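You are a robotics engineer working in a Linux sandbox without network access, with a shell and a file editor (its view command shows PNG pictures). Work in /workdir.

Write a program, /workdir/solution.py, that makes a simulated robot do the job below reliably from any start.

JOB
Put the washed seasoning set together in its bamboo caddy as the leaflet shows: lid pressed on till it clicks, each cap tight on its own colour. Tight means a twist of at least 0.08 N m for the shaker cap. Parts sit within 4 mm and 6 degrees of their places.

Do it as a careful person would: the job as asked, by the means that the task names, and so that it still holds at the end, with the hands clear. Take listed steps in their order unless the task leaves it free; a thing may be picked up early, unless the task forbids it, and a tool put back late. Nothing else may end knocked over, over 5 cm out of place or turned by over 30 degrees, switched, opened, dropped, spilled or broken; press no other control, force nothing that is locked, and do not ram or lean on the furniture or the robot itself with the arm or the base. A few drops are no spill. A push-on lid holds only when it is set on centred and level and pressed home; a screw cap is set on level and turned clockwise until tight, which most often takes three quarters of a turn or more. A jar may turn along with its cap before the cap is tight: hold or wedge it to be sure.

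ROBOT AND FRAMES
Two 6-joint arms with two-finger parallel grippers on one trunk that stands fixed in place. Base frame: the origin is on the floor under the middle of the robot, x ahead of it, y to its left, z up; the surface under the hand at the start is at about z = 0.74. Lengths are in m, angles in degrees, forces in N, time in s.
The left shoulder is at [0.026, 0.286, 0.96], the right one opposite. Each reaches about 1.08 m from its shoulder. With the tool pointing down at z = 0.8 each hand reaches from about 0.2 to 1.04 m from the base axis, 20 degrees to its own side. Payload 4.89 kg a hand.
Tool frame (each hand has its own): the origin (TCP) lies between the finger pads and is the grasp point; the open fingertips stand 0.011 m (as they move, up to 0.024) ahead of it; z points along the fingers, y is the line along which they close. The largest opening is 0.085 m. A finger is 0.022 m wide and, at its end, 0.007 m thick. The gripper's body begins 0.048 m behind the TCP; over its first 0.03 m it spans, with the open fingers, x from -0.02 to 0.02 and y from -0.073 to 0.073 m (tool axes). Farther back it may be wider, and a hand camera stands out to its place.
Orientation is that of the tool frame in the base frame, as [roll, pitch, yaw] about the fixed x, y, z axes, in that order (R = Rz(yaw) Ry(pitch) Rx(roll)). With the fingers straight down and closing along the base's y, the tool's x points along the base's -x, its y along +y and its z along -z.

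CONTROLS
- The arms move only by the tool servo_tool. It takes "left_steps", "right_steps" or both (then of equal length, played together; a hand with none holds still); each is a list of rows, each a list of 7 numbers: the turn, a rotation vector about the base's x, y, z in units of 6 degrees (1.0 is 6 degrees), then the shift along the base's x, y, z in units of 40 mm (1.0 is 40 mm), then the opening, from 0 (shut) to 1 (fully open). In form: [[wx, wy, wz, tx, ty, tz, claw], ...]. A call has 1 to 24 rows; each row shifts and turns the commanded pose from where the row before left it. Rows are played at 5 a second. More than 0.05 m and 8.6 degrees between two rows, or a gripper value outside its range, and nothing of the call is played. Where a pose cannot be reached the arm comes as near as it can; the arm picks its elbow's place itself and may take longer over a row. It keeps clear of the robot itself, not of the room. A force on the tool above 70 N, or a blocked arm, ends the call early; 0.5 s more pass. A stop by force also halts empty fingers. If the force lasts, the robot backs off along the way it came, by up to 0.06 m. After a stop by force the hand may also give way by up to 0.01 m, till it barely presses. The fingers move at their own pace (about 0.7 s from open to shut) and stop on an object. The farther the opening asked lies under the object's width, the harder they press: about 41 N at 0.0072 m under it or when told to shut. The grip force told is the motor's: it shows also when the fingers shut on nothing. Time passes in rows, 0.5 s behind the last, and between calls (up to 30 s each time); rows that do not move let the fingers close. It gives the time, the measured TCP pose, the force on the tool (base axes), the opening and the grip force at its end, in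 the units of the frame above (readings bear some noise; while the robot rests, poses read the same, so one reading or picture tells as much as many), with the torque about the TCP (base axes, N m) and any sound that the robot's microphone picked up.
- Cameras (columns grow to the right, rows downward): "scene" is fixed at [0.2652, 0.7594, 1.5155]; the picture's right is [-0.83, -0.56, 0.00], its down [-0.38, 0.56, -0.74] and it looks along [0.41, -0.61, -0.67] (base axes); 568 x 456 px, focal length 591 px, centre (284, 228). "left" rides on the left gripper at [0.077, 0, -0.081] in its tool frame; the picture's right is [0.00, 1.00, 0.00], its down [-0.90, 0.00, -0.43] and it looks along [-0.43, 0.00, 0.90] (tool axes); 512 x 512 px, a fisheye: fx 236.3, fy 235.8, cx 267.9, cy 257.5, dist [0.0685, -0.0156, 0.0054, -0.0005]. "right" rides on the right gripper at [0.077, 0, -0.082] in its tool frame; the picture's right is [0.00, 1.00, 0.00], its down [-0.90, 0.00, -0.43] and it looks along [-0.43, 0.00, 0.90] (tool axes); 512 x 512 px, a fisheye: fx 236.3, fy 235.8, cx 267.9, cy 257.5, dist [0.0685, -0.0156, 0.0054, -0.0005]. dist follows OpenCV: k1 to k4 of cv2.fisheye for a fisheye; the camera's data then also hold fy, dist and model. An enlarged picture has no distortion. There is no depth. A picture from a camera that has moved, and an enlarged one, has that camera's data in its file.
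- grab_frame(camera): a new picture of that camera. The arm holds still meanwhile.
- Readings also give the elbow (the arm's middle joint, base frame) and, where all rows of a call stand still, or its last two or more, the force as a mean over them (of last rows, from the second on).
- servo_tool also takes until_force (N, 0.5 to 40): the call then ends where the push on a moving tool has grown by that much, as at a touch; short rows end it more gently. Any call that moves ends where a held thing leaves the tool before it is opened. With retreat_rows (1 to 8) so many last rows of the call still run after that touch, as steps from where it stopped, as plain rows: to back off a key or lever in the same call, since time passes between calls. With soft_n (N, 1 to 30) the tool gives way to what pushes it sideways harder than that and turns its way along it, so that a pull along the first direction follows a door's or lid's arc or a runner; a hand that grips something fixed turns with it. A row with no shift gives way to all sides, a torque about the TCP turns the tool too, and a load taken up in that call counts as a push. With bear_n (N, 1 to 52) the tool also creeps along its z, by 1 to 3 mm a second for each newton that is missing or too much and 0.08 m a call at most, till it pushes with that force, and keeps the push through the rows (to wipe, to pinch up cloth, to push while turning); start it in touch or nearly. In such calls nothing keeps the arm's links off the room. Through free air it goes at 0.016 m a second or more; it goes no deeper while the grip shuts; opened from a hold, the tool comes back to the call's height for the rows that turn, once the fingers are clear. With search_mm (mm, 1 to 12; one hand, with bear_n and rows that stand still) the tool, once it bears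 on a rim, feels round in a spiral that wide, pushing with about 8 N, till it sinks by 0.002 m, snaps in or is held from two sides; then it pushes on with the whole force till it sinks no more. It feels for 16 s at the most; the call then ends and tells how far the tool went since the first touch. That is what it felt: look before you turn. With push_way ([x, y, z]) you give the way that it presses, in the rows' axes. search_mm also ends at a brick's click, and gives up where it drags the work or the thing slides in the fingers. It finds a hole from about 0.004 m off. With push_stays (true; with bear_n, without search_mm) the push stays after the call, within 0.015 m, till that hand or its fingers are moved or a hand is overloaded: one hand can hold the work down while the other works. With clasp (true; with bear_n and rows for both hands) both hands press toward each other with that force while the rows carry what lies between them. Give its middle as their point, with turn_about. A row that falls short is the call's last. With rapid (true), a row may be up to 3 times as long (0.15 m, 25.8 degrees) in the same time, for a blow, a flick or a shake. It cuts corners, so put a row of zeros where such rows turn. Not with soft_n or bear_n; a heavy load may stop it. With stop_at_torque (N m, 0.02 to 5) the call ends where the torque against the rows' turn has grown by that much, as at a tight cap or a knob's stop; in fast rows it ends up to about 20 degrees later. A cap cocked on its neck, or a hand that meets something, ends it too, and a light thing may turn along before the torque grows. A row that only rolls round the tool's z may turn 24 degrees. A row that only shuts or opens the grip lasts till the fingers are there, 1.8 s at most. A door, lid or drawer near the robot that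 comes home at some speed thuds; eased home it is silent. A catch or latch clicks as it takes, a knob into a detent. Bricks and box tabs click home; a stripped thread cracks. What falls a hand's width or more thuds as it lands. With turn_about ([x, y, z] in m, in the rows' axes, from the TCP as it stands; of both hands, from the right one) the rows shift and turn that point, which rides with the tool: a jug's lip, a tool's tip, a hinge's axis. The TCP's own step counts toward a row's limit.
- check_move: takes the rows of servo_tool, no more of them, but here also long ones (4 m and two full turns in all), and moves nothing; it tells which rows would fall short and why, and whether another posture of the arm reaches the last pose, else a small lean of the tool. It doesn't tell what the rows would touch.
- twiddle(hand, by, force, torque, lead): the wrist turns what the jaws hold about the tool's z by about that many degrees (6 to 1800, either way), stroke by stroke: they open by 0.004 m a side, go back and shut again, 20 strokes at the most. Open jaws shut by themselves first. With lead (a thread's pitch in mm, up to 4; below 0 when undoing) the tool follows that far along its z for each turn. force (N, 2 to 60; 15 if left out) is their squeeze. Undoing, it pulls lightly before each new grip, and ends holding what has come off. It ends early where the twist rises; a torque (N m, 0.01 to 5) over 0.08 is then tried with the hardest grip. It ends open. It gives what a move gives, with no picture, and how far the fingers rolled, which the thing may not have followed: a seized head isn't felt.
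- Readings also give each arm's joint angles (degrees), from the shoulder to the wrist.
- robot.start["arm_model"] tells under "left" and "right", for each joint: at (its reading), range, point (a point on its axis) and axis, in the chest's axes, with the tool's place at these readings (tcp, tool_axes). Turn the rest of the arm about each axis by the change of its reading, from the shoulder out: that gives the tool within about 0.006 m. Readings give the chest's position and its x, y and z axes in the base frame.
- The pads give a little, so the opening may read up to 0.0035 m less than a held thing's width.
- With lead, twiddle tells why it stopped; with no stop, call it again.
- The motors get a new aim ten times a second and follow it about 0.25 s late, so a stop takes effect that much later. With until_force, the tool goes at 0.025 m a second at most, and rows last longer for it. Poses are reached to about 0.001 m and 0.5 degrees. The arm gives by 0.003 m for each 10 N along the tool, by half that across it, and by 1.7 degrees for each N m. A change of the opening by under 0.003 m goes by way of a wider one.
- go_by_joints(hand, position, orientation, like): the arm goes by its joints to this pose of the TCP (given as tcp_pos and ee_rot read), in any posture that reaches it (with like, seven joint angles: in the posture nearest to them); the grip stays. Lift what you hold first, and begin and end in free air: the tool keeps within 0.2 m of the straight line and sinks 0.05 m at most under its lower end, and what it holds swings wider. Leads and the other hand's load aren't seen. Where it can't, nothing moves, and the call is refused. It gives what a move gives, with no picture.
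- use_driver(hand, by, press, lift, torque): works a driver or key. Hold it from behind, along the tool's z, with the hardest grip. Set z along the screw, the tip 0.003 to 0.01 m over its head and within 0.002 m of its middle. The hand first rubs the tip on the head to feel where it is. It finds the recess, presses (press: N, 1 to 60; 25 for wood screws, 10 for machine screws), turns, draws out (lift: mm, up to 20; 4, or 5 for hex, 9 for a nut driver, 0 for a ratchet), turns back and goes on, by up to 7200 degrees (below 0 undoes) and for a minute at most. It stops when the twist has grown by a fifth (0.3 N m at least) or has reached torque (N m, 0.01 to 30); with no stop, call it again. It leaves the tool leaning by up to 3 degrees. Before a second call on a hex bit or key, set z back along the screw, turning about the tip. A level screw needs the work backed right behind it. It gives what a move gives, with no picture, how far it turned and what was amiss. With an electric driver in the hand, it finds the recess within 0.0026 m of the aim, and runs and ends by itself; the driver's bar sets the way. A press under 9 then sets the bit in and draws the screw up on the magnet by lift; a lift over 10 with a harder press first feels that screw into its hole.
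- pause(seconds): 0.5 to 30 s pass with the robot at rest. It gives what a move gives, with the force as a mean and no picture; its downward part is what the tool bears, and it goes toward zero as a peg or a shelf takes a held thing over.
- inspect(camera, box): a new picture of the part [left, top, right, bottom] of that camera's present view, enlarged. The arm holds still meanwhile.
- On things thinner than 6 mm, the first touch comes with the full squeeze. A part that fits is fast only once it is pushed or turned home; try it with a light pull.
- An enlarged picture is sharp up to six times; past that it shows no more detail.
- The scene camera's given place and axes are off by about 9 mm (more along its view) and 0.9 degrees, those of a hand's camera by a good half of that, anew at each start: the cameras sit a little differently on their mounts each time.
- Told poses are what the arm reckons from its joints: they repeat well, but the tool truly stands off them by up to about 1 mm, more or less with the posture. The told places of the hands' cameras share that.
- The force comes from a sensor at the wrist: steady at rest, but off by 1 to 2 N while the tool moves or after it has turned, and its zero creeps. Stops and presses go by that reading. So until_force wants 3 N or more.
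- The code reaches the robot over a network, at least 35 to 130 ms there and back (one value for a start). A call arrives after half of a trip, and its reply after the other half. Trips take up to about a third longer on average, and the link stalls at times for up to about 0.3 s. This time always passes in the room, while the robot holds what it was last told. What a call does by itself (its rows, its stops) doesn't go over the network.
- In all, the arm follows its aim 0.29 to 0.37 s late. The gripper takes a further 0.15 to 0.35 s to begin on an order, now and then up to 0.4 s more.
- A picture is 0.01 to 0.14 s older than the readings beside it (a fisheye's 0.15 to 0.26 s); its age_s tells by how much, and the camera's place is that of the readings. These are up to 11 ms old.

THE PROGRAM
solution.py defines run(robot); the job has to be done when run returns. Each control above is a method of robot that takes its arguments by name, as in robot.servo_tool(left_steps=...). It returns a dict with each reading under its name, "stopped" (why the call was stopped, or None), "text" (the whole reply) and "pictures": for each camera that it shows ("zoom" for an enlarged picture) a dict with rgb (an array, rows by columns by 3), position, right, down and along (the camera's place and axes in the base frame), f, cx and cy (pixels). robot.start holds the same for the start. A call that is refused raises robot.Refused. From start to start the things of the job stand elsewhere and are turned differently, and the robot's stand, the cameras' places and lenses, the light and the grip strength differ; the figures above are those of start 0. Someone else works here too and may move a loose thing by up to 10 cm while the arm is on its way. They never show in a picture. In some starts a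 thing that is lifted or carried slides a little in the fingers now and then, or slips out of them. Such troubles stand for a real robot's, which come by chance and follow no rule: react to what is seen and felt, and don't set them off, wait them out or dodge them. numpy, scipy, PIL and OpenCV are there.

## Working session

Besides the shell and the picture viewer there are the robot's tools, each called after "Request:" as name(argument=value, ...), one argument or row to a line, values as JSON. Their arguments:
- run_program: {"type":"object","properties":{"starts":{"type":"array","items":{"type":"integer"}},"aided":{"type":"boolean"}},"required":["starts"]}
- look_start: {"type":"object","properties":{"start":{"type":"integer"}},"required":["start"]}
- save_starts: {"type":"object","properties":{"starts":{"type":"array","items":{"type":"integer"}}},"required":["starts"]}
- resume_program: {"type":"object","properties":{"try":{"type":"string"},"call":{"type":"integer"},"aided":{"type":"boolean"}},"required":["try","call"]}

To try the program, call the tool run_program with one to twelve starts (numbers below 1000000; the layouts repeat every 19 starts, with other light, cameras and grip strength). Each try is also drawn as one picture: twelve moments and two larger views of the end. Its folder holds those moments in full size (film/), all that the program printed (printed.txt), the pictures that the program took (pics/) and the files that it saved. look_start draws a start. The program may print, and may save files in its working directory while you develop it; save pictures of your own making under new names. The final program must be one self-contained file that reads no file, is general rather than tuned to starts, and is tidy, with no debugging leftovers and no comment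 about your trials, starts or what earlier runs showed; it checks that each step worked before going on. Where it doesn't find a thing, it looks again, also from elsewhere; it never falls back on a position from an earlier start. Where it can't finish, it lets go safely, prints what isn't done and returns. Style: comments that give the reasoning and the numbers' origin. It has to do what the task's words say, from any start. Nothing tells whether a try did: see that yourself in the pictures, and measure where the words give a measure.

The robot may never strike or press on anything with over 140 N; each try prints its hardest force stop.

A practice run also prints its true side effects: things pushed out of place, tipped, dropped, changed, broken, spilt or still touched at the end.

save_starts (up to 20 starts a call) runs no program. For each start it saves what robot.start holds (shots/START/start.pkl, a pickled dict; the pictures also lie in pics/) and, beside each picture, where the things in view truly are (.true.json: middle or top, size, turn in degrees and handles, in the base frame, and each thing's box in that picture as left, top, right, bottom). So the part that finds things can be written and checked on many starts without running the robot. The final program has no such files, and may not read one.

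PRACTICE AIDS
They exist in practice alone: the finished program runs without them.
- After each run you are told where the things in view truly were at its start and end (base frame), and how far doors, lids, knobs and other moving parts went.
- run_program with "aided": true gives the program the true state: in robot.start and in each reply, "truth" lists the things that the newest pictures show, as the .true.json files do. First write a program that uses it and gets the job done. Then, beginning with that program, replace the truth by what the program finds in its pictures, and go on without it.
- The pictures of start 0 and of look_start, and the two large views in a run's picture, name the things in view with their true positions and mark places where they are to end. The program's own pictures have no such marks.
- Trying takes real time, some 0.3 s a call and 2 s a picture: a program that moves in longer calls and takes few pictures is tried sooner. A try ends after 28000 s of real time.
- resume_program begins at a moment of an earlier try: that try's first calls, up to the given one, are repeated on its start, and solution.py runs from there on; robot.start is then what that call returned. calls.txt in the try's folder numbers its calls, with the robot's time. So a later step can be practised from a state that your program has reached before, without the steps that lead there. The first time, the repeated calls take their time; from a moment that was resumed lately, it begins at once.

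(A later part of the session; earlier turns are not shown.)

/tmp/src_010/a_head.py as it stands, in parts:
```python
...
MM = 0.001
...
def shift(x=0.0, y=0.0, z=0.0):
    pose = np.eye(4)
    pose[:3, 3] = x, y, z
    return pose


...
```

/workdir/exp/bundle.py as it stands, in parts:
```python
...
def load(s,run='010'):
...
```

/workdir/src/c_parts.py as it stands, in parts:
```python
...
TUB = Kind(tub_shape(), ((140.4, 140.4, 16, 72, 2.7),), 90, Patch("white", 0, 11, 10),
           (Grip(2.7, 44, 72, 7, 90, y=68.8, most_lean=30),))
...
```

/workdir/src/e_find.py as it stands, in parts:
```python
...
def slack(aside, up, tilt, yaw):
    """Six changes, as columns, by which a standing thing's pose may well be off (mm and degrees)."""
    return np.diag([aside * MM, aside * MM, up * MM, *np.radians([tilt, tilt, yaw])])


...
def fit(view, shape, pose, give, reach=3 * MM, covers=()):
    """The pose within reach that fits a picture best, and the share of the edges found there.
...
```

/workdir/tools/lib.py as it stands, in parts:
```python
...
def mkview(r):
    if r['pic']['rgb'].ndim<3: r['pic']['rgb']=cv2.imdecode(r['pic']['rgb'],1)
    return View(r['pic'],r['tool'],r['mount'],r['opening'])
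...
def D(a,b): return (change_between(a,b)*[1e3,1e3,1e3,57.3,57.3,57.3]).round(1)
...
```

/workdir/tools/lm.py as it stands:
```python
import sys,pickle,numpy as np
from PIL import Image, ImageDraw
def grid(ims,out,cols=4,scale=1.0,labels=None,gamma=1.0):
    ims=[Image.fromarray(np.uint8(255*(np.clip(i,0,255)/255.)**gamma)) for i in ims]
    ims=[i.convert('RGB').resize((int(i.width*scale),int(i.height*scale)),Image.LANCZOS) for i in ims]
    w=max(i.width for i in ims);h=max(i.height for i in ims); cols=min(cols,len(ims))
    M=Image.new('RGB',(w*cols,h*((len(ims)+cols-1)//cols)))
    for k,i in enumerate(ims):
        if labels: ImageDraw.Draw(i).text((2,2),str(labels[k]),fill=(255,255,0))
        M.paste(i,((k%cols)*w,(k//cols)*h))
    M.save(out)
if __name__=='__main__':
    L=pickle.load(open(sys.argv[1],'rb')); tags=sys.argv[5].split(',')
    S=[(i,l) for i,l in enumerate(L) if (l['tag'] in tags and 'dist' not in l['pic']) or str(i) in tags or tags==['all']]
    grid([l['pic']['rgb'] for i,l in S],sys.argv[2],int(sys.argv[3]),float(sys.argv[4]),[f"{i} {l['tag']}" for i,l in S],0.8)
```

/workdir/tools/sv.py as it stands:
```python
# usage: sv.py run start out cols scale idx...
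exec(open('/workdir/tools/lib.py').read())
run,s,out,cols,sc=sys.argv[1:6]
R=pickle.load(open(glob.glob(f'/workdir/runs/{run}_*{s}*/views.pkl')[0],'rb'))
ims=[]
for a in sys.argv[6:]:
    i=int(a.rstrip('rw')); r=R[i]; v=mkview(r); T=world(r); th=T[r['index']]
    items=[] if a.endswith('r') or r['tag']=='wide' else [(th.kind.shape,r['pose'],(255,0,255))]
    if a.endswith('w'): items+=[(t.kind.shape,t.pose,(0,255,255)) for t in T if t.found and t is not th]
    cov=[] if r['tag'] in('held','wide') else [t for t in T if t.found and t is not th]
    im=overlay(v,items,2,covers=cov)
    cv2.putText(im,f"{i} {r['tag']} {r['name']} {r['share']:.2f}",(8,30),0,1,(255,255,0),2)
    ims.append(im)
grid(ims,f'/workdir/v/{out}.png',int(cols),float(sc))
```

View /workdir/v/a.png

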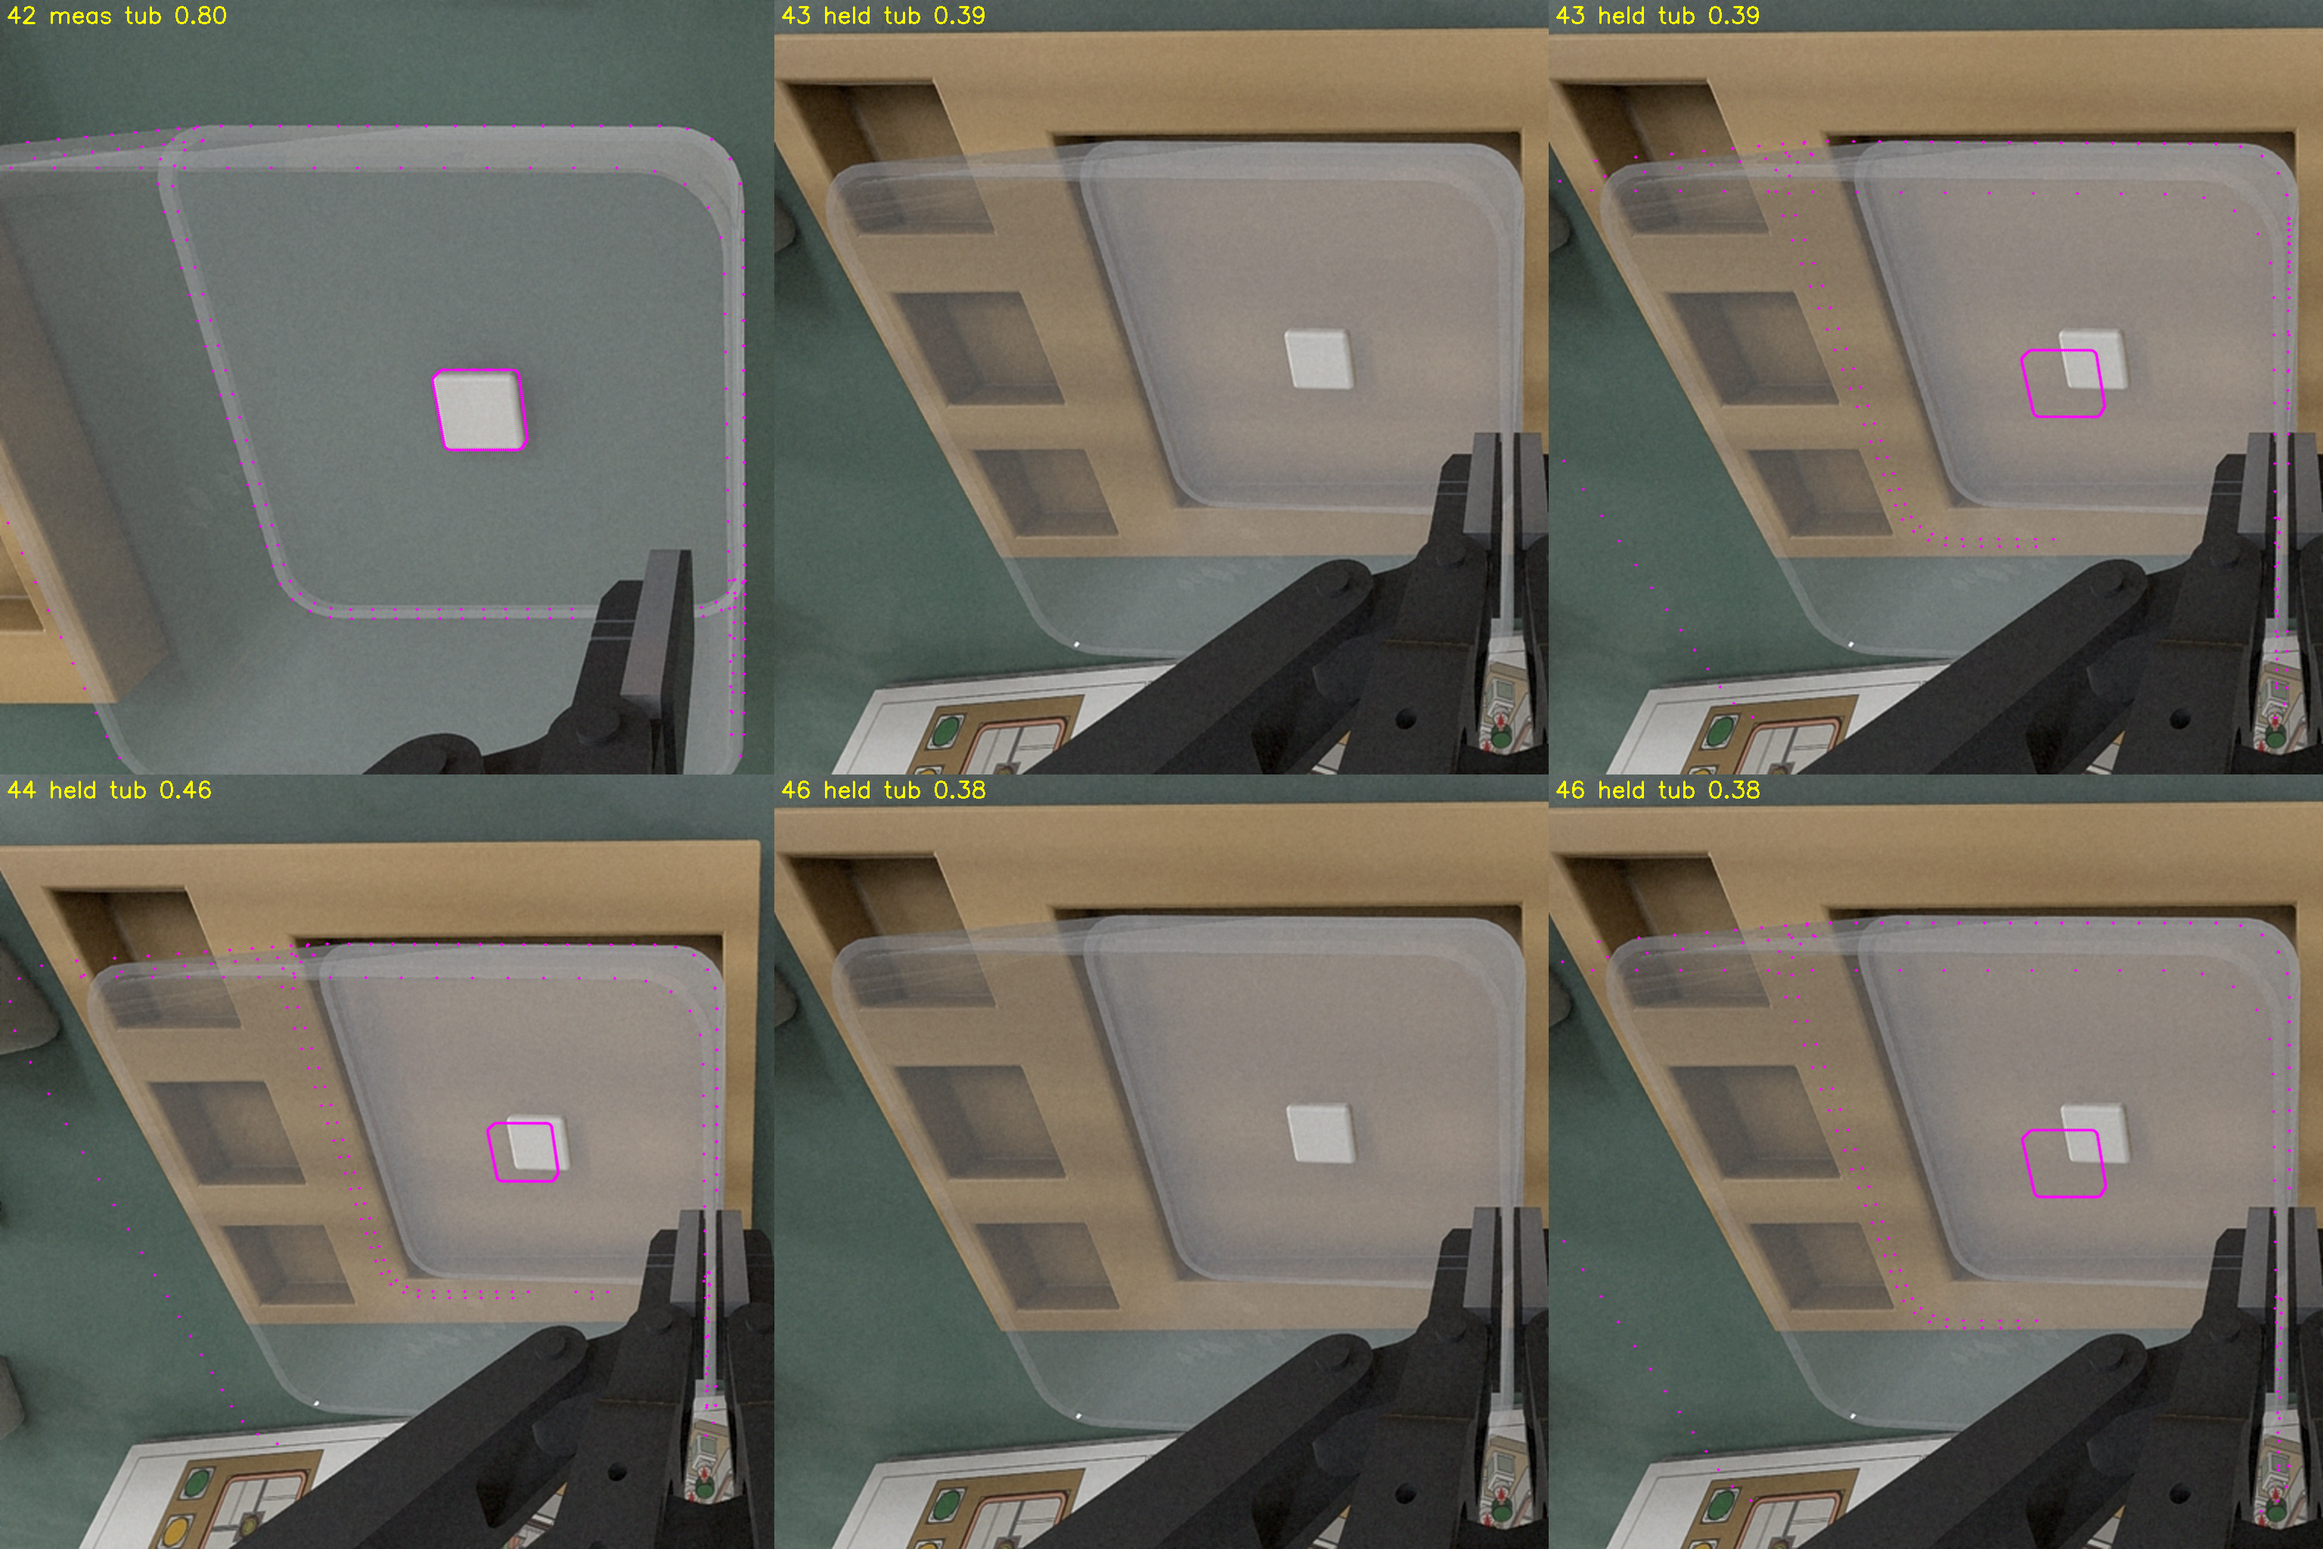

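```bash
cd /workdir && export OMP_NUM_THREADS=1 OPENBLAS_NUM_THREADS=1 && cat > exp/t1.py <<'E'
exec(open('/workdir/tools/lib.py').read())
R=pickle.load(open('/workdir/runs/012_start38/views.pkl','rb'))
for i in (43,46,55,64):
    r=R[i]; v=mkview(r)
    res=[]
    for dz in range(0,36,3):
        p,s=fit(v,TUB.shape,shift(z=-dz*MM)@r['prior'],slack(1.5,3,1,1),5*MM)
        res.append((s,D(r['prior'],p)))
    print(i,max(res,key=lambda x:x[0]))
E
python3 exp/t1.py; sed -n 98,112p runs/012_start38/calls.txt | cut -c1-250; cat runs/012_start39/log.txt | cut -c1-170 | grep -v "cal caddy\|seek\|hues\|misses" | head -230
```

```text
43 (np.float64(0.7660668380462725), array([  0.1,   2.9, -23.7,   0.1,   0.1,  -0.1]))
46 (np.float64(0.788659793814433), array([  0.1,   3.3, -24.2,   0.1,   0.1,  -0.1]))
55 (np.float64(0.5527638190954773), array([  0.2,   2.2, -32.3,   0.3,   0.1,   0.1]))
64 (np.float64(0.5415617128463476), array([  0.3,  -0.6, -30.6,   0. ,  -0. ,  -0. ]))
98 173.0 s inspect
99 174.0 s servo_tool
100 176.6 s servo_tool
101 178.1 s servo_tool
102 179.9 s servo_tool
103 183.9 s servo_tool
104 184.9 s pause
105 185.0 s inspect
106 185.1 s inspect
107 185.2 s inspect
108 187.2 s servo_tool
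109 188.3 s pause
110 190.0 s servo_tool
111 192.1 s servo_tool
112 193.2 s pause
[5 9s]   v0 wide caddy 0.00 F ([0.0, 0.0, 0.0], 0)
[30 53s] mount left [ 1.1  2.  -6.9  0.2 -0.3 -0.1] 0.46 [ 76.88  -0.1  -80.32] [ 0.2 -0.7 -0.3 -0.  -0.   0. ]
[34 62s]   v10 leaf leaflet 0.98 F ([1.036, 0.103, 0.737], 3)
[37 68s]   v11 wide caddy 0.00 F ([0.0, 0.0, 0.0], 0)
[51 83s]   v23 wide caddy 0.00 F ([0.0, 0.0, 0.0], 0)
[78 139s] mount right [-3.   6.6  2.4 -0.2  0.3 -0. ] 0.55 [ 76.88  -0.1  -81.9 ] [ 0.2  0.9 -0.   0.   0.  -0. ]
[82 148s]   v33 wide caddy 0.00 F ([0.0, 0.0, 0.0], 0)
[88 157s]   v37 wide caddy 0.00 F ([0.0, 0.0, 0.0], 0)
[95 168s]   v40 wide caddy 0.00 F ([0.0, 0.0, 0.0], 0)
[98 174s]   v41 wide caddy 0.00 F ([0.0, 0.0, 0.0], 0)
[101 179s]   v42 wide caddy 0.00 F ([0.0, 0.0, 0.0], 0)
[106 191s]   v43 wide caddy 0.00 F ([0.0, 0.0, 0.0], 0)
[107 191s] PLAN tub left 0 2.7 True 0
[113 203s]   v45 meas tub 0.80  [ 0.3 -0.3  0.   0.   0.   0.1]
[116 208s] grip 2.8 22.4 [-0.1  0.4 -0.4]
[120 215s]   v46 held tub 0.83  [ 0.2  1.1  0.6 -0.4  0.   0.1]
[121 215s]   v47 meas caddy 0.95  [ 1.9  2.6  0.2 -0.1  0.   0.1]
[123 219s] down 0 True [-0.3  0.3 -0.3  0.3  0.   0. ] [-0.5  0.3  2.4]
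[127 223s]   v48 meas tub 0.80  [-0.5  0.2  0.1  0.   0.4 -0.1]
[127 223s] PLAN dipper well left 0 29.5 True 0
[131 228s]   v49 meas dipper well 1.00  [ 0.4  1.1  0.4 -0.   0.  -0. ]
[134 233s] grip 29.5 26.7 [0.4 0.4 0. ]
[138 240s]   v50 held dipper well 0.90  [-0.3  0.7 -0.5  0.  -1.1  0.1]
[139 240s]   v51 meas tub 0.92  [ 0.  -0.  -0.1 -0.  -0.   0. ]
[141 246s] down 0 True [-0.4 -0.3  0.3 -0.2 -0.1  0.1] [ 0.1 -0.4  0.4]
[145 250s]   v52 meas dipper well 0.95  [-0.5 -0.1  0.4 -0.1  0.1  0.3]
[145 250s] PLAN corner cup right -10 2.3 True 27
[151 262s]   v53 meas corner cup 0.83  [-2.2 -0.9  0.   0.   0.1  0.1]
[154 267s] grip 2.8 21.6 [ 0.  -0.4 -0.1]
[156 269s]    ! servo_tool ['stopped in row 1 (right hand): the held thing left the tool; the commanded pose is now the measured one']
[156 269s] TROUBLE stopped in row 1 (right hand): the held thing left the tool; the commanded pose is now the measured one
[164 287s]   v54 wide caddy 0.00 F ([0.0, 0.0, 0.0], 0)
[165 287s] PLAN corner cup right -10 2.3 True 27
[171 302s]   v56 meas corner cup 0.83  [-2.1 -1.3  0.   0.   0.1 -0.1]
[174 306s] grip 2.8 22.0 [-0.2  0.2  0.4]
[179 316s]   v57 held corner cup 0.73  [-0.2  1.1 -0.3 -0.4 -0.3  0.3]
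[180 316s]   v58 held corner cup 0.72  [-0.3  1.1 -1.  -0.4 -0.8  0.2]
[181 316s]   v59 held corner cup 0.71  [-0.3  1.1 -1.  -0.5 -0.7  0.2]
[182 316s]   v60 meas tub 0.91  [-1.1 -2.  -0.2 -0.  -0.  -0.1]
[184 322s] down 0 True [ 0.9  0.7 -0.1  0.3  0.   0.1] [0.1 0.3 1.6]
[188 327s]   v61 meas corner cup 0.83  [-0.4  0.2  0.1  0.4 -0.1  0.2]
[188 327s] PLAN corner cup left -10 2.3 True 24
[194 340s]   v62 meas corner cup 0.82  [ 0.3  0.4  0.1 -0.   0.   0.2]
[197 345s] grip 2.8 22.1 [-0.3 -0.4 -0.4]
[202 354s]   v63 held corner cup 0.78  [ 0.7 -0.   4.5  0.3 -0.4 -0.1]
[203 354s]   v64 meas tub 0.87  [ 0.7  1.9 -0.1  0.   0.  -0. ]
[205 360s] down 0 True [ 1.1 -0.3  1.3 -0.2 -0.  -0.1] [0.3 0.  0.5]
[209 364s]   v65 meas corner cup 0.88  [ 1.4  0.4 -0.5  0.1 -0.1  0. ]
[209 364s] PLAN corner cup right 35 3 False 38
[216 378s]   v66 meas corner cup 0.94  [-0.6  0.3  0.1  0.  -0.   0.1]
[219 383s] grip 2.8 21.6 [ 0.2  0.1 -0.2]
[224 392s]   v67 held corner cup 0.87  [-0.3  0.6  0.3  0.3  0.1 -0.1]
[227 395s] down 0 True [-0.1 -0.4  0.1 -0.1 -0.   0.3] [0.1 0.2 1.1]
[231 399s]   v68 meas corner cup 0.91  [-0.1 -0.3  0.5  0.1 -0.2  0.4]
[231 399s] PLAN corner cup left 0 3 True 2
[237 411s]   v69 meas corner cup 0.96  [ 2.1  0.7  0.2 -0.   0.  -0. ]
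[240 416s] grip 2.8 21.3 [0.1 0.  0. ]
[244 422s]   v70 held corner cup 0.93  [-0.1  1.2 -0.7  0.  -0.2 -0.2]
[245 422s]   v71 meas tub 0.89  [ 1.1 -0.2  0.   0.1  0.1 -0.4]
[247 428s] down 0 True [ 0.8 -0.3  0.5 -0.1 -0.2  0.1] [-0.2 -0.4  1.2]
[251 433s]   v72 meas corner cup 0.95  [ 0.2  0.1  0.1 -0.1  0.   0.2]
[251 433s] PLAN corner cup left -5 3 True 10
[255 438s]   v73 meas corner cup 0.93  [ 3.3  2.5  0.1 -0.  -0.   0.1]
[258 443s] grip 2.8 22.2 [-0.1  0.3  0.2]
[263 452s]   v74 held corner cup 0.89  [-0.3  0.5 -0.8  0.1 -0.4 -0. ]
[264 452s]   v75 meas tub 0.90  [-1.3  0.9  0.1 -0.1 -0.1 -0.1]
[266 458s] down 0 True [ 0.1  0.8  0.8  0.2 -0.1 -0.1] [0.2 0.  0.3]
[270 463s]   v76 meas corner cup 0.92  [ 0.3  1.1 -0.1  0.1 -0.1  0. ]
[270 463s] PLAN dipper left 0 3.2 True 11
[274 469s]   v77 meas dipper 0.92  [ 0.5  2.4  0.   0.  -0.   5.2]
[277 473s] grip 3.6 22.5 [0.3 0.3 0.2]
[281 480s]   v78 held dipper 0.91  [-0.   1.1 -0.3 -0.1 -0.   0.1]
[282 480s]   v79 meas dipper well 0.82  [ 1.4  0.6  0.1  0.  -0.1 -1. ]
[284 485s] down 0 True [ 0.2 -0.7  0.2 -0.2 -0.1 -0.3] [ 0.2 -0.2  0.6]
[288 489s]   v80 meas dipper 0.95  [ 0.  -0.4  0.7  0.1 -0.1  0.4]
[288 489s] PLAN seal frame left 0 10 True 3
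[292 494s]   v81 meas seal frame 0.84  [ 0.9  0.3  0.2 -0.1  0.   0. ]
[295 499s] grip 9.7 26.6 [ 0.  -0.3  0.1]
[299 505s]   v82 held seal frame 0.94  [-0.   1.1  0.5 -0.1  0.1 -0. ]
[300 505s]   v83 meas tub 0.90  [ 1.4  0.1  0.2 -0.   0.   0.3]
[302 508s] down 0 True [ 0.5  0.5 -0.6  0.1 -0.   0.2] [ 0.4 -0.2  0.8]
[306 513s]   v84 meas seal frame 0.84  [ 0.5  1.2  0.2 -0.2 -0.   0.4]
[306 513s] PLAN lid left 0 28 True 0
[310 518s]   v85 meas lid 0.98  [ 0.8  0.6  0.3 -0.   0.   0. ]
[313 524s] grip 27.6 27.0 [ 0.1 -0.3  1.8]
[317 531s]   v86 held lid 0.85 F [ 0.1  0.6 -0.2 -0.1  0.2  0. ]
[318 531s]   v87 meas seal frame 0.95  [ 0.1 -0.2 -0.1 -0.   0.  -0.1]
[320 534s] down 0 True [ 0.4 -0.5  1.4 -0.1 -0.1  0. ] [ 0.  -0.4  0.3]
[321 537s]    ! servo_tool ['heard: snap']
[321 537s] press 26 [0.84223107 0.13715196 0.85368295] [-5.8  1.3 24.9]
[326 543s]   v88 meas lid 0.88  [ 0.7 -0.4  0.3 -0.1  0.1 -0.1]
[326 543s] PLAN green shaker right 0 42 True 1
[331 554s]   v89 near yellow shaker 0.54 F [ 0.7  0.7 -0.  -0.   0.  -0.3]
[332 554s]   v90 meas green shaker 0.83  [ 0.8 -0.7  0.1  0.1  0.   0.3]
[335 560s] grip 42.0 26.7 [-0.1  0.  -0.7]
[339 569s]   v91 held green shaker 0.82  [-0.   0.6 -0.3 -0.   0.3  0.2]
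[340 569s]   v92 meas caddy 0.99  [-1.1 -1.6  0.1 -0.   0.1 -0.2]
[342 572s] down 0 True [ 0.3 -0.2  0.7 -0.1 -0.2  0.2] [ 0.1 -0.4  1. ]
[346 577s]   v93 meas green shaker 0.82  [ 0.2 -0.2 -0.4  0.1  0.4 -0.1]
[346 577s] PLAN yellow shaker right 0 42 True 1
[350 581s]   v94 meas yellow shaker 0.83  [ 1.1  0.7  0.1  0.1  0.  -0.1]
[353 588s] grip 42.0 26.8 [ 0.   0.  -0.1]
[357 596s]   v95 held yellow shaker 0.81  [ 0.  -0.  -0.5  0.1  0.4 -0. ]
[358 596s]   v96 meas caddy 0.97  [ 0.2  0.   0.2 -0.   0.  -0.1]
[360 599s] down 0 True [ 0.6 -0.3  0.5 -0.1 -0.1 -0.1] [0.2 0.2 0.6]
[364 604s]   v97 meas yellow shaker 0.83  [ 0.2 -0.3 -0.3  0.1  0.5 -0.2]
[364 604s] PLAN red shaker right -10 42 True 14
[368 609s]   v98 meas red shaker 0.84  [ 1.1  0.8  0.1  0.   0.1 -0.2]
[371 615s] grip 42.0 26.5 [ 0.  -0.1 -0.5]
[376 624s]   v99 held red shaker 0.82  [-0.   0.6 -0.3  0.   0.3  0. ]
[377 624s]   v100 meas caddy 0.90  [-0.3  0.1  0.4 -0.1 -0.   0. ]
[379 628s] down 0 True [ 0.1 -0.4  0.5 -0.  -0.1 -0.3] [ 0.  -0.6  0.3]
[383 633s]   v101 meas red shaker 0.81  [-0.2 -0.2 -0.2  0.2  0.5  0.2]
[383 633s] PLAN green cap right 0 37 True 6
[388 647s]   v102 meas green cap 0.99  [-1.6 -1.   0.2  0.  -0.  -0. ]
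[391 652s] grip 36.4 26.7 [-0.2 -0.1  0.3]
[395 658s]   v103 held green cap 1.00  [-0.1  1.1 -0.3 -0.  -0.1  0. ]
[396 658s]   v104 meas green shaker 0.91  [-0.9  0.1 -0.  -0.   0.  -0.1]
[398 661s] down 0 True [-0.1  0.8  4.8  0.1  0.   0.5] [-0.1  0.3  1. ]
[399 668s]    ! servo_tool ['stopped in row 19 (right hand): the torque grew by the amount asked; the commanded pose is now the measured one']
[399 668s] screw 132 [ 0.  -1.3 -0.5] [-2.2  1.6 -2.3] 0.08 36.4
[400 671s] screw 147 [ 0.1 -1.3 -0.6] [ 0.2 -0.5 -0.5] 0.07 36.4
[401 674s] screw 214 [-0.5 -0.6 -1. ] [ 0.4 -1.6  1.7] 0.07 36.4
[405 687s] regrip [ 3.8 -1.8  4.3] -0.19 -0.19
[406 695s] screw 379 [ 1.6 -1.5 -3.4] [-1.6  0.   0. ] 0.12 36.8
[407 697s]    ! servo_tool ['stopped in row 6 (right hand): the torque grew by the amount asked; the commanded pose is now the measured one']
[407 697s] screw 418 [ 0.7 -1.7 -3.9] [-0.8  0.7  0.1] 0.02 36.8
[408 700s] screw 433 [ 1.  -2.1 -3.5] [0.  0.2 0.2] 0.03 36.8
[409 704s]    ! servo_tool ['stopped in row 12 (right hand): the torque grew by the amount asked; the commanded pose is now the measured one']
[409 704s] screw 511 [-0.6 -0.2 -4.4] [-1.3  0.7 -1.2] 0.06 36.8
[410 707s] screw 526 [-0.4 -0.5 -4.2] [-0.6 -0.2 -0.4] 0.07 36.8
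[414 720s] regrip [ 5.9 -2.6  4.8] -0.22 -0.23
[415 722s]    ! servo_tool ['stopped in row 3 (right hand): the torque grew by the amount asked; the commanded pose is now the measured one']
[415 722s] screw 541 [-0.2 -0.1 -3.8] [-0.1  0.6 -0.1] 0.02 36.8
[416 724s]    ! servo_tool ['stopped in row 5 (right hand): the torque grew by the amount asked; the commanded pose is now the measured one']
[416 724s] screw 544 [-0.2 -0.1 -3.8] [ 0.4 -0.4  0.1] -0.03 36.4
[421 729s]   v105 meas green cap 0.99  [-0.  -0.6  0.2  0.1 -0.1 -0.2]
[421 729s] PLAN yellow cap right 0 37 True 6
[425 738s]   v106 meas yellow cap 1.00  [-1.9 -2.3  0.2  0.  -0.   0.5]
[428 742s] grip 36.8 26.5 [-0.2 -0.1 -0.1]
[432 749s]   v107 held yellow cap 0.98  [-0.1  0.4 -0.3  0.1 -0.1 -0. ]
[433 749s]   v108 meas yellow shaker 0.94  [-1.   0.  -0.  -0.   0.  -0.1]
[435 752s] down 0 True [ 0.2 -0.1  4.8 -0.  -0.   0. ] [-0.2  0.2  0.5]
[436 759s]    ! servo_tool ['stopped in row 22 (right hand): the torque grew by the amount asked; the commanded pose is now the measured one']
[436 759s] screw 148 [-0.6  0.1 -0.7] [-2.6  1.6 -1.9] 0.13 36.8
[437 762s] screw 163 [-0.5 -0.1 -0.9] [ 0.1 -0.5 -0.1] 0.05 36.8
[438 764s] screw 216 [-0.3 -0.2 -1.4] [-0.4  0.4  1.7] 0.02 36.8
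[442 777s] regrip [ 5.  -1.9  4.1] -0.2 -0.22
[443 784s] screw 381 [-0.2 -0.3 -3.6] [-2.9  1.5  0. ] 0.11 36.4
[444 786s]    ! servo_tool ['stopped in row 8 (right hand): the torque grew by the amount asked; the commanded pose is now the measured one']
[444 786s] screw 433 [-0.5  0.1 -4. ] [-1.   0.8 -0.5] 0.04 36.4
[445 789s] screw 448 [-0.3  0.1 -3.6] [-0.1  0.5 -0.3] 0.06 36.4
[446 792s]    ! servo_tool ['stopped in row 10 (right hand): the torque grew by the amount asked; the commanded pose is now the measured one']
[446 792s] screw 520 [ 0.1  0.5 -4.6] [-1.7  1.2 -1.5] 0.02 36.4
[447 798s] screw 535 [ 0.7  0.4 -4.4] [-0.3  0.1  0.1] 0.1 36.4
[451 812s] regrip [ 6.  -2.   5.4] -0.21 -0.21
[452 813s]    ! servo_tool ['stopped in row 3 (right hand): the torque grew by the amount asked; the commanded pose is now the measured one']
[452 813s] screw 545 [ 0.  -0.6 -4.4] [-0.5 -0.2 -0.3] -0.03 36.8
[453 815s]    ! servo_tool ['stopped in row 6 (right hand): the torque grew by the amount asked; the commanded pose is now the measured one']
[453 815s] screw 550 [-0.2 -0.2 -4.5] [-0.5 -0.4 -0.1] 0.0 36.8
[458 820s]   v109 meas yellow cap 1.00  [-0.2 -0.7  0.5 -0.   0.   0.2]
[458 820s] PLAN red cap left -10 37 True 38
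[465 839s]   v110 meas red cap 1.00  [ 0.8  1.3  0.2 -0.  -0.  -0.4]
[468 844s] grip 36.8 26.6 [0.1 0.1 0.2]
[472 851s]   v111 held red cap 1.00  [-0.3  0.9 -0.1 -0.1 -0.1 -0. ]
[473 851s]   v112 meas red shaker 0.93  [ 1.   2.2  0.2 -0.   0.1 -0.4]
[475 854s] down 0 True [ 0.5  0.4  4.7  0.2 -0.1  0. ] [ 0.1 -0.1  0.8]
[476 857s] screw 60 [-2.8  2.4  0. ] [-2.  -2.   3.4] 0.1 36.8
[479 863s] regrip [ 1.4  0.9 -0.3] -0.04 -0.04
[480 868s]    ! servo_tool ['stopped in row 11 (left hand): the torque grew by the amount asked; the commanded pose is now the measured one']
[480 868s] screw 132 [-3.3  1.9 -1.7] [-4.2 -0.7  0.6] 0.13 36.4
[481 870s] screw 147 [-2.1  2.3 -0.8] [-1.2 -0.4  0. ] 0.05 36.4
[484 877s] regrip [ 3.4  2.  -0.1] -0.05 -0.04
[485 881s]    ! servo_tool ['stopped in row 10 (left hand): the torque grew by the amount asked; the commanded pose is now the measured one']
[485 881s] screw 215 [-3.1  1.4 -1.2] [-3.3 -0.9  1.9] 0.11 36.8
[486 884s] screw 230 [-2.4  1.6 -1.3] [-0.4  0.2  0.5] 0.04 36.8
[489 890s] regrip [ 3.3  1.2 -0.2] -0.03 -0.03
[490 894s]    ! servo_tool ['stopped in row 10 (left hand): the torque grew by the amount asked; the commanded pose is now the measured one']
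[490 894s] screw 299 [-2.8  1.2 -1.9] [-3.4 -1.4  1.6] 0.14 36.8
[491 897s] screw 314 [-2.4  1.9 -2.2] [-0.6  0.   0.1] 0.04 36.8
[494 904s] regrip [ 3.2  1.3 -0.5] -0.05 -0.05
[495 908s]    ! servo_tool ['stopped in row 10 (left hand): the torque grew by the amount asked; the commanded pose is now the measured one']
[495 908s] screw 380 [-2.9  1.3 -3.1] [-4.  -0.7  0.5] 0.11 36.8
[496 910s] screw 395 [-2.3  2.  -3.3] [-1.  -0.5  0.3] 0.04 36.8
[499 916s] regrip [ 3.3  1.7 -0.4] -0.06 -0.05
[500 920s]    ! servo_tool ['stopped in row 10 (left hand): the torque grew by the amount asked; the commanded pose is now the measured one']
[500 920s] screw 461 [-2.8  1.5 -3.7] [-3.4 -0.7  0.7] 0.09 36.8
[501 922s] screw 476 [-2.3  1.8 -3.7] [-0.6 -0.6 -0.2] 0.05 36.8
[504 929s] regrip [3.7 0.7 0. ] 0.0 -0.02
[505 931s]    ! servo_tool ['stopped in row 8 (left hand): the torque grew by the amount asked; the commanded pose is now the measured one']
[505 931s] screw 525 [-3.1  0.4 -3.8] [-3.5 -0.7  0. ] 0.07 36.8
[506 935s]    ! servo_tool ['stopped in row 10 (left hand): the torque grew by the amount asked; the commanded pose is now the measured one']
[506 935s] screw 536 [-2.8  1.1 -4.1] [-0.5  0.1  0.4] 0.02 36.8
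[511 940s]   v113 meas red cap 1.00  [ 0.3 -0.1  0.3  0.1  0.2  0.3]
[514 945s]   v114 meas caddy 0.93  [ 1.   1.6 -0.  -0.   0.   0.1]
[515 945s]   v115 meas tub 0.87  [ 0.3  0.5 -0.  -0.   0.2 -2.4]
[515 945s] review tub True
[516 945s]   v116 meas dipper well 0.83  [ 0.4  0.7 -0.   0.9  0.6 -1.2]
[516 945s] review dipper well True
[517 945s]   v117 meas corner cup 0.95  [ 2.9  2.5  0.  -0.1 -0.1  0. ]
[517 945s] review corner cup True
[518 945s]   v118 meas corner cup 0.75  [ 0.9  0.2  0.5  0.2 -0.1  0.1]
[518 945s] review corner cup True
[519 945s]   v119 meas corner cup 0.91  [ 0.9  1.   0.6  0.2 -0.2  0.3]
[519 945s] review corner cup True
[520 945s]   v120 meas corner cup 0.81  [ 2.   0.2  0.1  0.2 -0.   0.4]
[520 945s] review corner cup True
[521 945s]   v121 meas dipper 0.00  [0. 0. 0. 0. 0. 0.]
[521 945s] review dipper False
[522 945s]   v122 meas seal frame 0.91  [-0.2 -0.1 -0.   0.2 -0.2 -0.2]
[522 945s] review seal frame True
[523 945s]   v123 meas lid 0.93  [-0.3 -0.4  0.  -0.   0.  -0.1]
[523 945s] review lid True
[524 945s]   v124 meas green shaker 0.86  [ 2.1  1.7 -0.1 -0.   0.1  2.4]
[524 945s] review green shaker True
[525 945s]   v125 meas yellow shaker 0.92  [ 1.8  1.4 -0.2 -0.1  0.2  1.8]
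[525 945s] review yellow shaker True
[526 945s]   v126 meas red shaker 0.85  [ 0.1 -0.8 -0.1  0.   0.1  1.7]
[526 945s] review red shaker True
[527 945s]   v127 meas green cap 0.93  [ 2.1  2.2 -0.3 -0.1  0.1 -0.1]
[527 945s] review green cap True
[528 945s]   v128 meas yellow cap 1.00  [ 2.4  2.  -0.  -0.1 -0.1 -0.3]
[528 945s] review yellow cap True
[529 945s]   v129 meas red cap 0.99  [ 0.2 -0.8 -0.2 -0.1 -0.   0.1]
[529 945s] review red cap True
[531 952s] END real 1276 cpu 67
```

```bash
cd /workdir && cat runs/012_start56/log.txt | cut -c1-150 | grep -v "cal caddy\|hues\|misses\|torque grew\|review" | awk 'NR>22' | grep -v "screw\|regrip" | head -190
```

```text
[85 159s]   v36 seek corner cup 0.79  ([1.033, -0.308, 0.739], -161)
[86 159s]   v37 seek corner cup 0.90  ([0.873, -0.264, 0.74], -25)
[87 159s]   v38 seek corner cup 0.90  ([0.759, -0.303, 0.742], 11)
[88 159s]   v39 seek green shaker 0.93  ([0.624, -0.207, 0.74], 50)
[88 159s] PLAN tub left 0 2.7 True 0
[94 174s]   v40 meas tub 0.83  [ 0.6 -0.8  0.2 -0.  -0.   0.2]
[97 180s] grip 2.7 33.2 [-0.1  0.1  0.2]
[101 187s]   v41 held tub 0.91  [-0.5  0.8 -0.1 -0.3 -0.  -0.1]
[102 187s]   v42 meas caddy 0.97  [ 1.   0.2  0.2 -0.  -0.   0.3]
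[104 191s] down 0 True [ 0.5  0.5  0.2  0.2 -0.  -0.2] [ 0.1 -0.1  0.8]
[108 195s]   v43 meas tub 0.77  [-0.1  0.2  0.4  0.1  0.4 -0.4]
[108 195s] PLAN dipper well left 0 29.5 True 1
[112 202s]   v44 meas dipper well 0.97  [0.6 0.7 0.3 0.  0.1 0.2]
[115 207s] grip 29.6 37.6 [-0.1  0.2  0.3]
[119 214s]   v45 held dipper well 0.92  [-0.2  0.7 -1.2  0.   0.  -0.1]
[120 214s]   v46 meas tub 0.94  [-0.3  0.3 -0.1 -0.   0.   0. ]
[122 221s] down 0 True [-0.3 -0.2  1.3  0.2  0.1  0.4] [0.5 0.2 1.3]
[126 225s]   v47 meas dipper well 0.93  [-0.4 -0.3  0.7 -0.   0.2  1. ]
[126 225s] PLAN corner cup right -5 3 True 8
[132 237s]   v48 meas corner cup 0.92  [-0.7  1.   0.2 -0.   0.  -0.1]
[135 242s] grip 2.7 32.8 [0.1 1.  0.8]
[139 249s]   v49 held corner cup 0.86  [-0.2  0.1  5.1  0.1 -0.7  0.4]
[140 249s]   v50 meas tub 0.95  [-0.1  0.1 -0.1 -0.  -0.  -0.4]
[142 256s] down 0 True [ 0.2 -0.1  0.8 -0.4 -0.1  0.2] [ 0.7 -0.1  1.3]
[146 261s]   v51 meas corner cup 0.93  [-0.   0.2 -0.1  0.1 -0.2  0. ]
[146 261s] PLAN corner cup right 20 3 False 23
[151 270s]   v52 meas corner cup 0.95  [ 0.5  0.2  0.2  0.  -0.  -0.2]
[154 275s] grip 2.7 32.7 [-0.4  0.  -0.2]
[156 279s]    ! servo_tool ['stopped in row 8 (right hand): the held thing left the tool; the commanded pose is now the measured one']
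[156 279s] TROUBLE stopped in row 8 (right hand): the held thing left the tool; the commanded pose is now the measured one
[163 295s]   v53 wide caddy 0.00 F ([0.0, 0.0, 0.0], 0)
[164 295s]   v54 seek corner cup 0.89  ([1.045, -0.307, 0.74], -170)
[164 295s] PLAN corner cup right -20 3 False 27
[168 304s]   v55 meas corner cup 0.92  [ 1.6  0.8  0.2  0.  -0.  -0.1]
[171 309s] grip 2.7 32.9 [ 0.6  0.  -0.3]
[176 319s]   v56 held corner cup 0.94  [-0.2  0.9 -0.7 -0.1 -0.1  0.1]
[179 322s] down 0 True [ 0.1  0.2  0.8 -0.2 -0.1  0. ] [0.  0.  0.8]
[183 327s]   v57 meas corner cup 0.92  [-0.4  0.   0.5  0.   0.1  0. ]
[183 327s] PLAN corner cup left 0 3 True 2
[189 340s]   v58 meas corner cup 0.91  [ 1.4 -1.4  0.4  0.   0.   0.3]
[192 345s] grip 2.7 33.2 [-0.1  0.   0.3]
[196 352s]   v59 held corner cup 0.92  [ 0.2  0.5 -0.9 -0.2 -0.3 -0.2]
[197 352s]   v60 meas tub 0.90  [-0.2 -1.1  0.2  0.   0.   0.3]
[199 358s] down 0 True [ 0.3 -0.3  0.7 -0.2 -0.3 -0. ] [0.2 0.  1. ]
[203 363s]   v61 meas corner cup 0.94  [-0.2 -0.5  0.4 -0.2 -0.  -0.1]
[203 363s] PLAN corner cup right 20 3 True 41
[210 377s]   v62 meas corner cup 0.92  [ 0.9 -0.3  0.3  0.  -0.   0. ]
[213 382s] grip 3.1 32.7 [-0.1  0.  -0.2]
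[218 396s]   v63 held corner cup 0.84  [-0.1  0.6  3.5 -0.1  0.6 -0.1]
[219 396s]   v64 meas tub 0.93  [-0.8  0.1 -0.   0.3  0.  -0.3]
[221 403s] down 0 True [ 0.  -0.2  1.6  0.1  0.2  0.1] [-0.4 -0.8  1.1]
[225 407s]   v65 meas corner cup 0.95  [-0.1  0.   0.3 -0.3  0.  -0.2]
[225 407s] PLAN corner cup right 0 3 False 1
[229 414s]   v66 meas corner cup 0.94  [ 2.2  0.1  0.2  0.  -0.   0.1]
[232 419s] grip 2.7 32.3 [ 0.3 -0.6  0.4]
[237 429s]   v67 held corner cup 0.95  [-0.2  1.5 -0.6 -0.4 -0.3  0.3]
[240 432s] down 0 True [-0.1  0.5  0.6  0.5  0.   0. ] [0.9 0.2 0.7]
[244 436s]   v68 meas corner cup 0.96  [-0.1  0.2  0.3  0.2 -0.1 -0.1]
[244 436s] PLAN corner cup left 0 3 True 1
[250 448s]   v69 meas corner cup 0.95  [ 0.7 -0.3  0.3  0.   0.   0.3]
[253 453s] grip 2.7 32.7 [ 0.1  0.  -0.2]
[257 460s]   v70 held corner cup 0.91  [-0.1  1.  -1.   0.1 -0.2 -0.1]
[258 460s]   v71 meas tub 0.94  [ 0.2  1.6  0.1 -0.   0.   0.6]
[260 466s] down 0 True [ 0.1  0.6  0.5 -0.   0.  -0. ] [ 0.3 -0.1  0.7]
[264 471s]   v72 meas corner cup 0.92  [ 0.3  0.5  0.1  0.  -0.4 -0. ]
[264 471s] PLAN dipper left 0 3.2 True 13
[268 477s]   v73 meas dipper 0.95  [ 0.8  0.5  0.1 -0.   0.1  2. ]
[271 482s] grip 3.1 33.6 [ 0.  -0.1 -0.2]
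[275 491s]   v74 held dipper 0.93  [ 0.   0.2 -0.5  0.4  0.  -0. ]
[276 491s]   v75 meas dipper well 0.91  [-0.1  0.9  0.1  0.  -0.   0.4]
[278 496s] down 0 True [-0.1  0.5  0.4 -0.  -0.1  0. ] [0.4 0.3 0.7]
[282 501s]   v76 meas dipper 0.94  [-0.5  0.5  0.5  0.1  0.   0.4]
[282 501s] PLAN seal frame left 0 10 True 3
[286 506s]   v77 meas seal frame 0.85  [ 1.2 -0.1  0.2 -0.   0.   0.1]
[289 511s] grip 9.7 37.3 [0.2 0.1 0. ]
[291 514s]    ! servo_tool ['stopped in row 1 (left hand): the held thing left the tool; the commanded pose is now the measured one']
[291 514s] TROUBLE stopped in row 1 (left hand): the held thing left the tool; the commanded pose is now the measured one
[297 526s]   v78 wide caddy 0.00 F ([0.0, 0.0, 0.0], 0)
[298 526s]   v79 seek seal frame 1.00  ([0.717, 0.336, 0.74], 3)
[298 526s] PLAN seal frame left 0 10 True 3
[302 533s]   v80 meas seal frame 0.85  [ 0.9  0.2  0.2 -0.   0.   0. ]
[305 538s] grip 9.7 38.0 [0.  0.  0.3]
[309 545s]   v81 held seal frame 0.94  [-0.1 -0.2  0.1  0.1  0.  -0.1]
[310 545s]   v82 meas tub 0.80  [ 0.2  0.3  0.  -0.  -0.   0. ]
[312 548s] down 0 True [-0.1 -0.5 -0.2 -0.1 -0.   0.2] [0.3 0.2 1.6]
[316 553s]   v83 meas seal frame 0.83  [-0.1 -0.1  0.1 -0.2  0.   0.2]
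[316 553s] PLAN lid left 0 28 True 0
[320 559s]   v84 meas lid 0.98  [ 1.1  0.1  0.2 -0.   0.   0.1]
[323 564s] grip 27.7 38.2 [-0.2  0.2  0. ]
[325 568s]    ! servo_tool ['stopped in row 7 (left hand): the held thing left the tool; the commanded pose is now the measured one']
[325 568s] TROUBLE stopped in row 7 (left hand): the held thing left the tool; the commanded pose is now the measured one
[331 579s]   v85 wide caddy 0.00 F ([0.0, 0.0, 0.0], 0)
[332 579s]   v86 seek lid 0.91  ([0.787, 0.581, 0.74], 11)
[332 579s] PLAN lid left 0 28 True 0
[336 587s]   v87 meas lid 0.97  [ 1.4  0.6  0.3 -0.   0.   0. ]
[339 592s] grip 27.7 37.8 [-0.3 -0.1 -0.3]
[343 600s]   v88 held lid 0.78 F [-0.3  0.3 -0.3 -0.1  0.1 -0.1]
[344 600s]   v89 meas seal frame 0.90  [-0.1 -0.3  0.2 -0.   0.  -0. ]
[346 603s] down 0 True [ 0.3 -0.1  1.4  0.2 -0.2  0. ] [0.5 0.  0.7]
[347 606s]    ! servo_tool ['heard: snap']
[347 606s] press 26 [0.83947128 0.13485136 0.85379252] [-1.3  3.3 24.8]
[352 612s]   v90 meas lid 0.92  [ 0.1 -0.2  0.4  0.1  0.1  0. ]
[352 612s] PLAN green shaker left 0 42 True 1
[356 618s]   v91 meas green shaker 0.98  [ 2.9 -0.9  0.1  0.   0.1  0.4]
[359 625s] grip 42.1 37.2 [0.3 0.3 0. ]
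[363 633s]   v92 held green shaker 0.95  [-0.2  0.6 -0.5  0.1  0.3  0.1]
[364 633s]   v93 meas caddy 0.98  [-0.8  0.2  0.1 -0.   0.1  0. ]
[366 637s] down 0 True [-0.3  0.2  0.9  0.1  0.2 -0.1] [-0.3  0.1  0.8]
[370 642s]   v94 meas green shaker 0.98  [-0.4 -0.1  0.  -0.   0.4 -0.1]
[370 642s] PLAN yellow shaker right 0 42 True 1
[376 653s]   v95 meas yellow shaker 0.97  [-0.2  2.1  0.1  0.   0.1 -0.8]
[379 659s] grip 42.1 37.5 [-0.1  0.1  0.7]
[383 667s]   v96 held yellow shaker 0.96  [-0.1  0.3 -0.5 -0.1  0.4  0.1]
[384 667s]   v97 meas caddy 0.99  [ 0.2  0.3  0.1 -0.   0.  -0.4]
[386 671s] down 0 True [ 0.6 -0.2  0.8  0.1 -0.2  0.3] [-1.1 -0.4  0.1]
[390 676s]   v98 meas yellow shaker 0.99  [ 0.6  0.  -0.1  0.1  0.4  0.1]
[390 676s] PLAN red shaker right 10 42 True 13
[394 683s]   v99 meas red shaker 0.98  [-1.4  0.5 -0.  -0.  -0.  -0.1]
[397 689s] grip 42.1 37.6 [-0.3  0.3  0.3]
[401 697s]   v100 held red shaker 0.97  [ 0.2 -0.2  0.2 -0.1  0.2  0. ]
[402 697s]   v101 meas caddy 0.84  [-0.7 -0.7  0.2 -0.  -0.1  0.1]
[404 701s] down 0 True [ 0.6  0.2  0.3 -0.   0.2  0.2] [-1.2 -0.5 -0.1]
[408 706s]   v102 meas red shaker 0.97  [ 0.5  0.5 -0.2  0.1 -0.2 -0. ]
[408 706s] PLAN green cap right 0 37 True 6
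[412 718s]   v103 meas green cap 1.00  [-0.6  1.   0.2  0.   0.   0.3]
[415 723s] grip 36.3 37.6 [ 0.5 -0.6  0.9]
[419 729s]   v104 held green cap 0.94  [-0.1  1.5 -0.4 -0.1 -0.1 -0. ]
[420 729s]   v105 meas green shaker 0.95  [-1.5  0.4  0.1 -0.   0.  -0.4]
[422 732s] down 0 True [-0.2 -0.3  4.8 -0.   0.2  0. ] [0.2 0.3 1.7]
[441 787s]   v106 meas green cap 1.00  [ 0.1 -0.5  0.3 -0.1 -0.1  0.1]
[441 787s] PLAN yellow cap right 0 37 True 6
[445 796s]   v107 meas yellow cap 1.00  [-1.3  2.   0.3  0.   0.   0.7]
[448 802s] grip 36.7 37.6 [0.1 0.  0.1]
[452 808s]   v108 held yellow cap 0.98  [-0.2  0.9 -0.3 -0.  -0.1 -0. ]
[453 808s]   v109 meas yellow shaker 0.95  [-1.7  0.1  0.1 -0.   0.  -0.2]
[455 811s] down 0 True [-0.7 -0.3  4.7 -0.1  0.   0.4] [-1.   0.1  0.7]
[469 854s]   v110 meas yellow cap 1.00  [ 0.1 -0.9  0.2  0.2  0.  -0.2]
[469 854s] PLAN red cap left -10 37 True 38
[475 871s]   v111 meas red cap 1.00  [ 0.8  1.1  0.4 -0.  -0.   0.1]
[478 877s] grip 36.7 37.6 [ 0.4 -0.2  0.3]
[482 884s]   v112 held red cap 0.94  [-0.6  0.5 -0.7  0.1 -0.  -0. ]
[483 884s]   v113 meas red shaker 0.90  [ 0.6  0.7  0.1 -0.   0.1  0. ]
[485 887s] down 0 True [-0.3  0.2  4.9 -0.1 -0.  -0.4] [0.  0.  0.4]
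[528 984s]   v114 meas red cap 1.00  [-0.9 -0.7  0.3 -0.1  0.  -0.5]
[531 990s]   v115 meas caddy 0.95  [-0.7  0.7 -0.   0.  -0.   0. ]
[532 990s]   v116 meas tub 0.44  [ 8.2  0.2  0.2 -0.2  0.  -3.4]
[533 990s]   v117 meas dipper well 0.78  [-1.4  0.2 -0.1  0.6 -0.4 -1.4]
[534 990s]   v118 meas corner cup 0.90  [-1.7  0.2  0.1  0.   0.   0.4]
[535 990s]   v119 meas corner cup 0.75  [-2.2  1.8 -0.1  0.   0.   0.2]
[536 990s]   v120 meas corner cup 0.89  [-1.4  1.   0.2  0.3  0.1 -0.1]
[537 990s]   v121 meas corner cup 0.72  [-2.2 -0.  -0.4  0.2 -0.2 -0.4]
[538 990s]   v122 meas dipper 0.00  [0. 0. 0. 0. 0. 0.]
[539 990s]   v123 meas seal frame 0.86  [-2.  -0.2  0.1  0.1 -0.1 -0.2]
[540 990s]   v124 meas lid 0.90  [-1.3  0.1 -0.1 -0.1  0.2 -0.2]
[541 990s]   v125 meas green shaker 0.86  [ 0.9 -0.1  0.1  0.1  0.2  1.5]
[542 990s]   v126 meas yellow shaker 0.93  [ 0.4 -0.2 -0.1 -0.   0.2  0.9]
[543 990s]   v127 meas red shaker 0.85  [-1.2 -0.9 -0.   0.   0.   2. ]
[544 990s]   v128 meas green cap 0.95  [ 0.8  0.3 -0.  -0.2 -0.   0.3]
[545 990s]   v129 meas yellow cap 0.96  [ 0.6  0.6 -0.1 -0.1  0.   0. ]
[546 990s]   v130 meas red cap 1.00  [ 0.  -0.4 -0.1 -0.1  0.1 -0. ]
[548 999s] END real 1285 cpu 65
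```

```bash
cd /workdir && export OMP_NUM_THREADS=1 OPENBLAS_NUM_THREADS=1 && python3 tools/sv.py 012 38 a 4 0.5 49r 52r 55r 64r && python3 tools/sv.py 012 53 b 4 0.5 43 70 71 73 && python3 -c "
import cv2,numpy as np
cv2.imwrite('/workdir/v/a.png',np.vstack([cv2.imread('/workdir/v/a.png'),cv2.imread('/workdir/v/b.png')]))"; grep "seek dipper well" runs/012_start53/log.txt
```

```text
[39 70s]   v13 seek dipper well 0.98  ([0.725, 0.164, 0.74], 16)
[119 211s]   v45 seek dipper well 0.97  ([0.671, 0.106, 0.741], 26)
```

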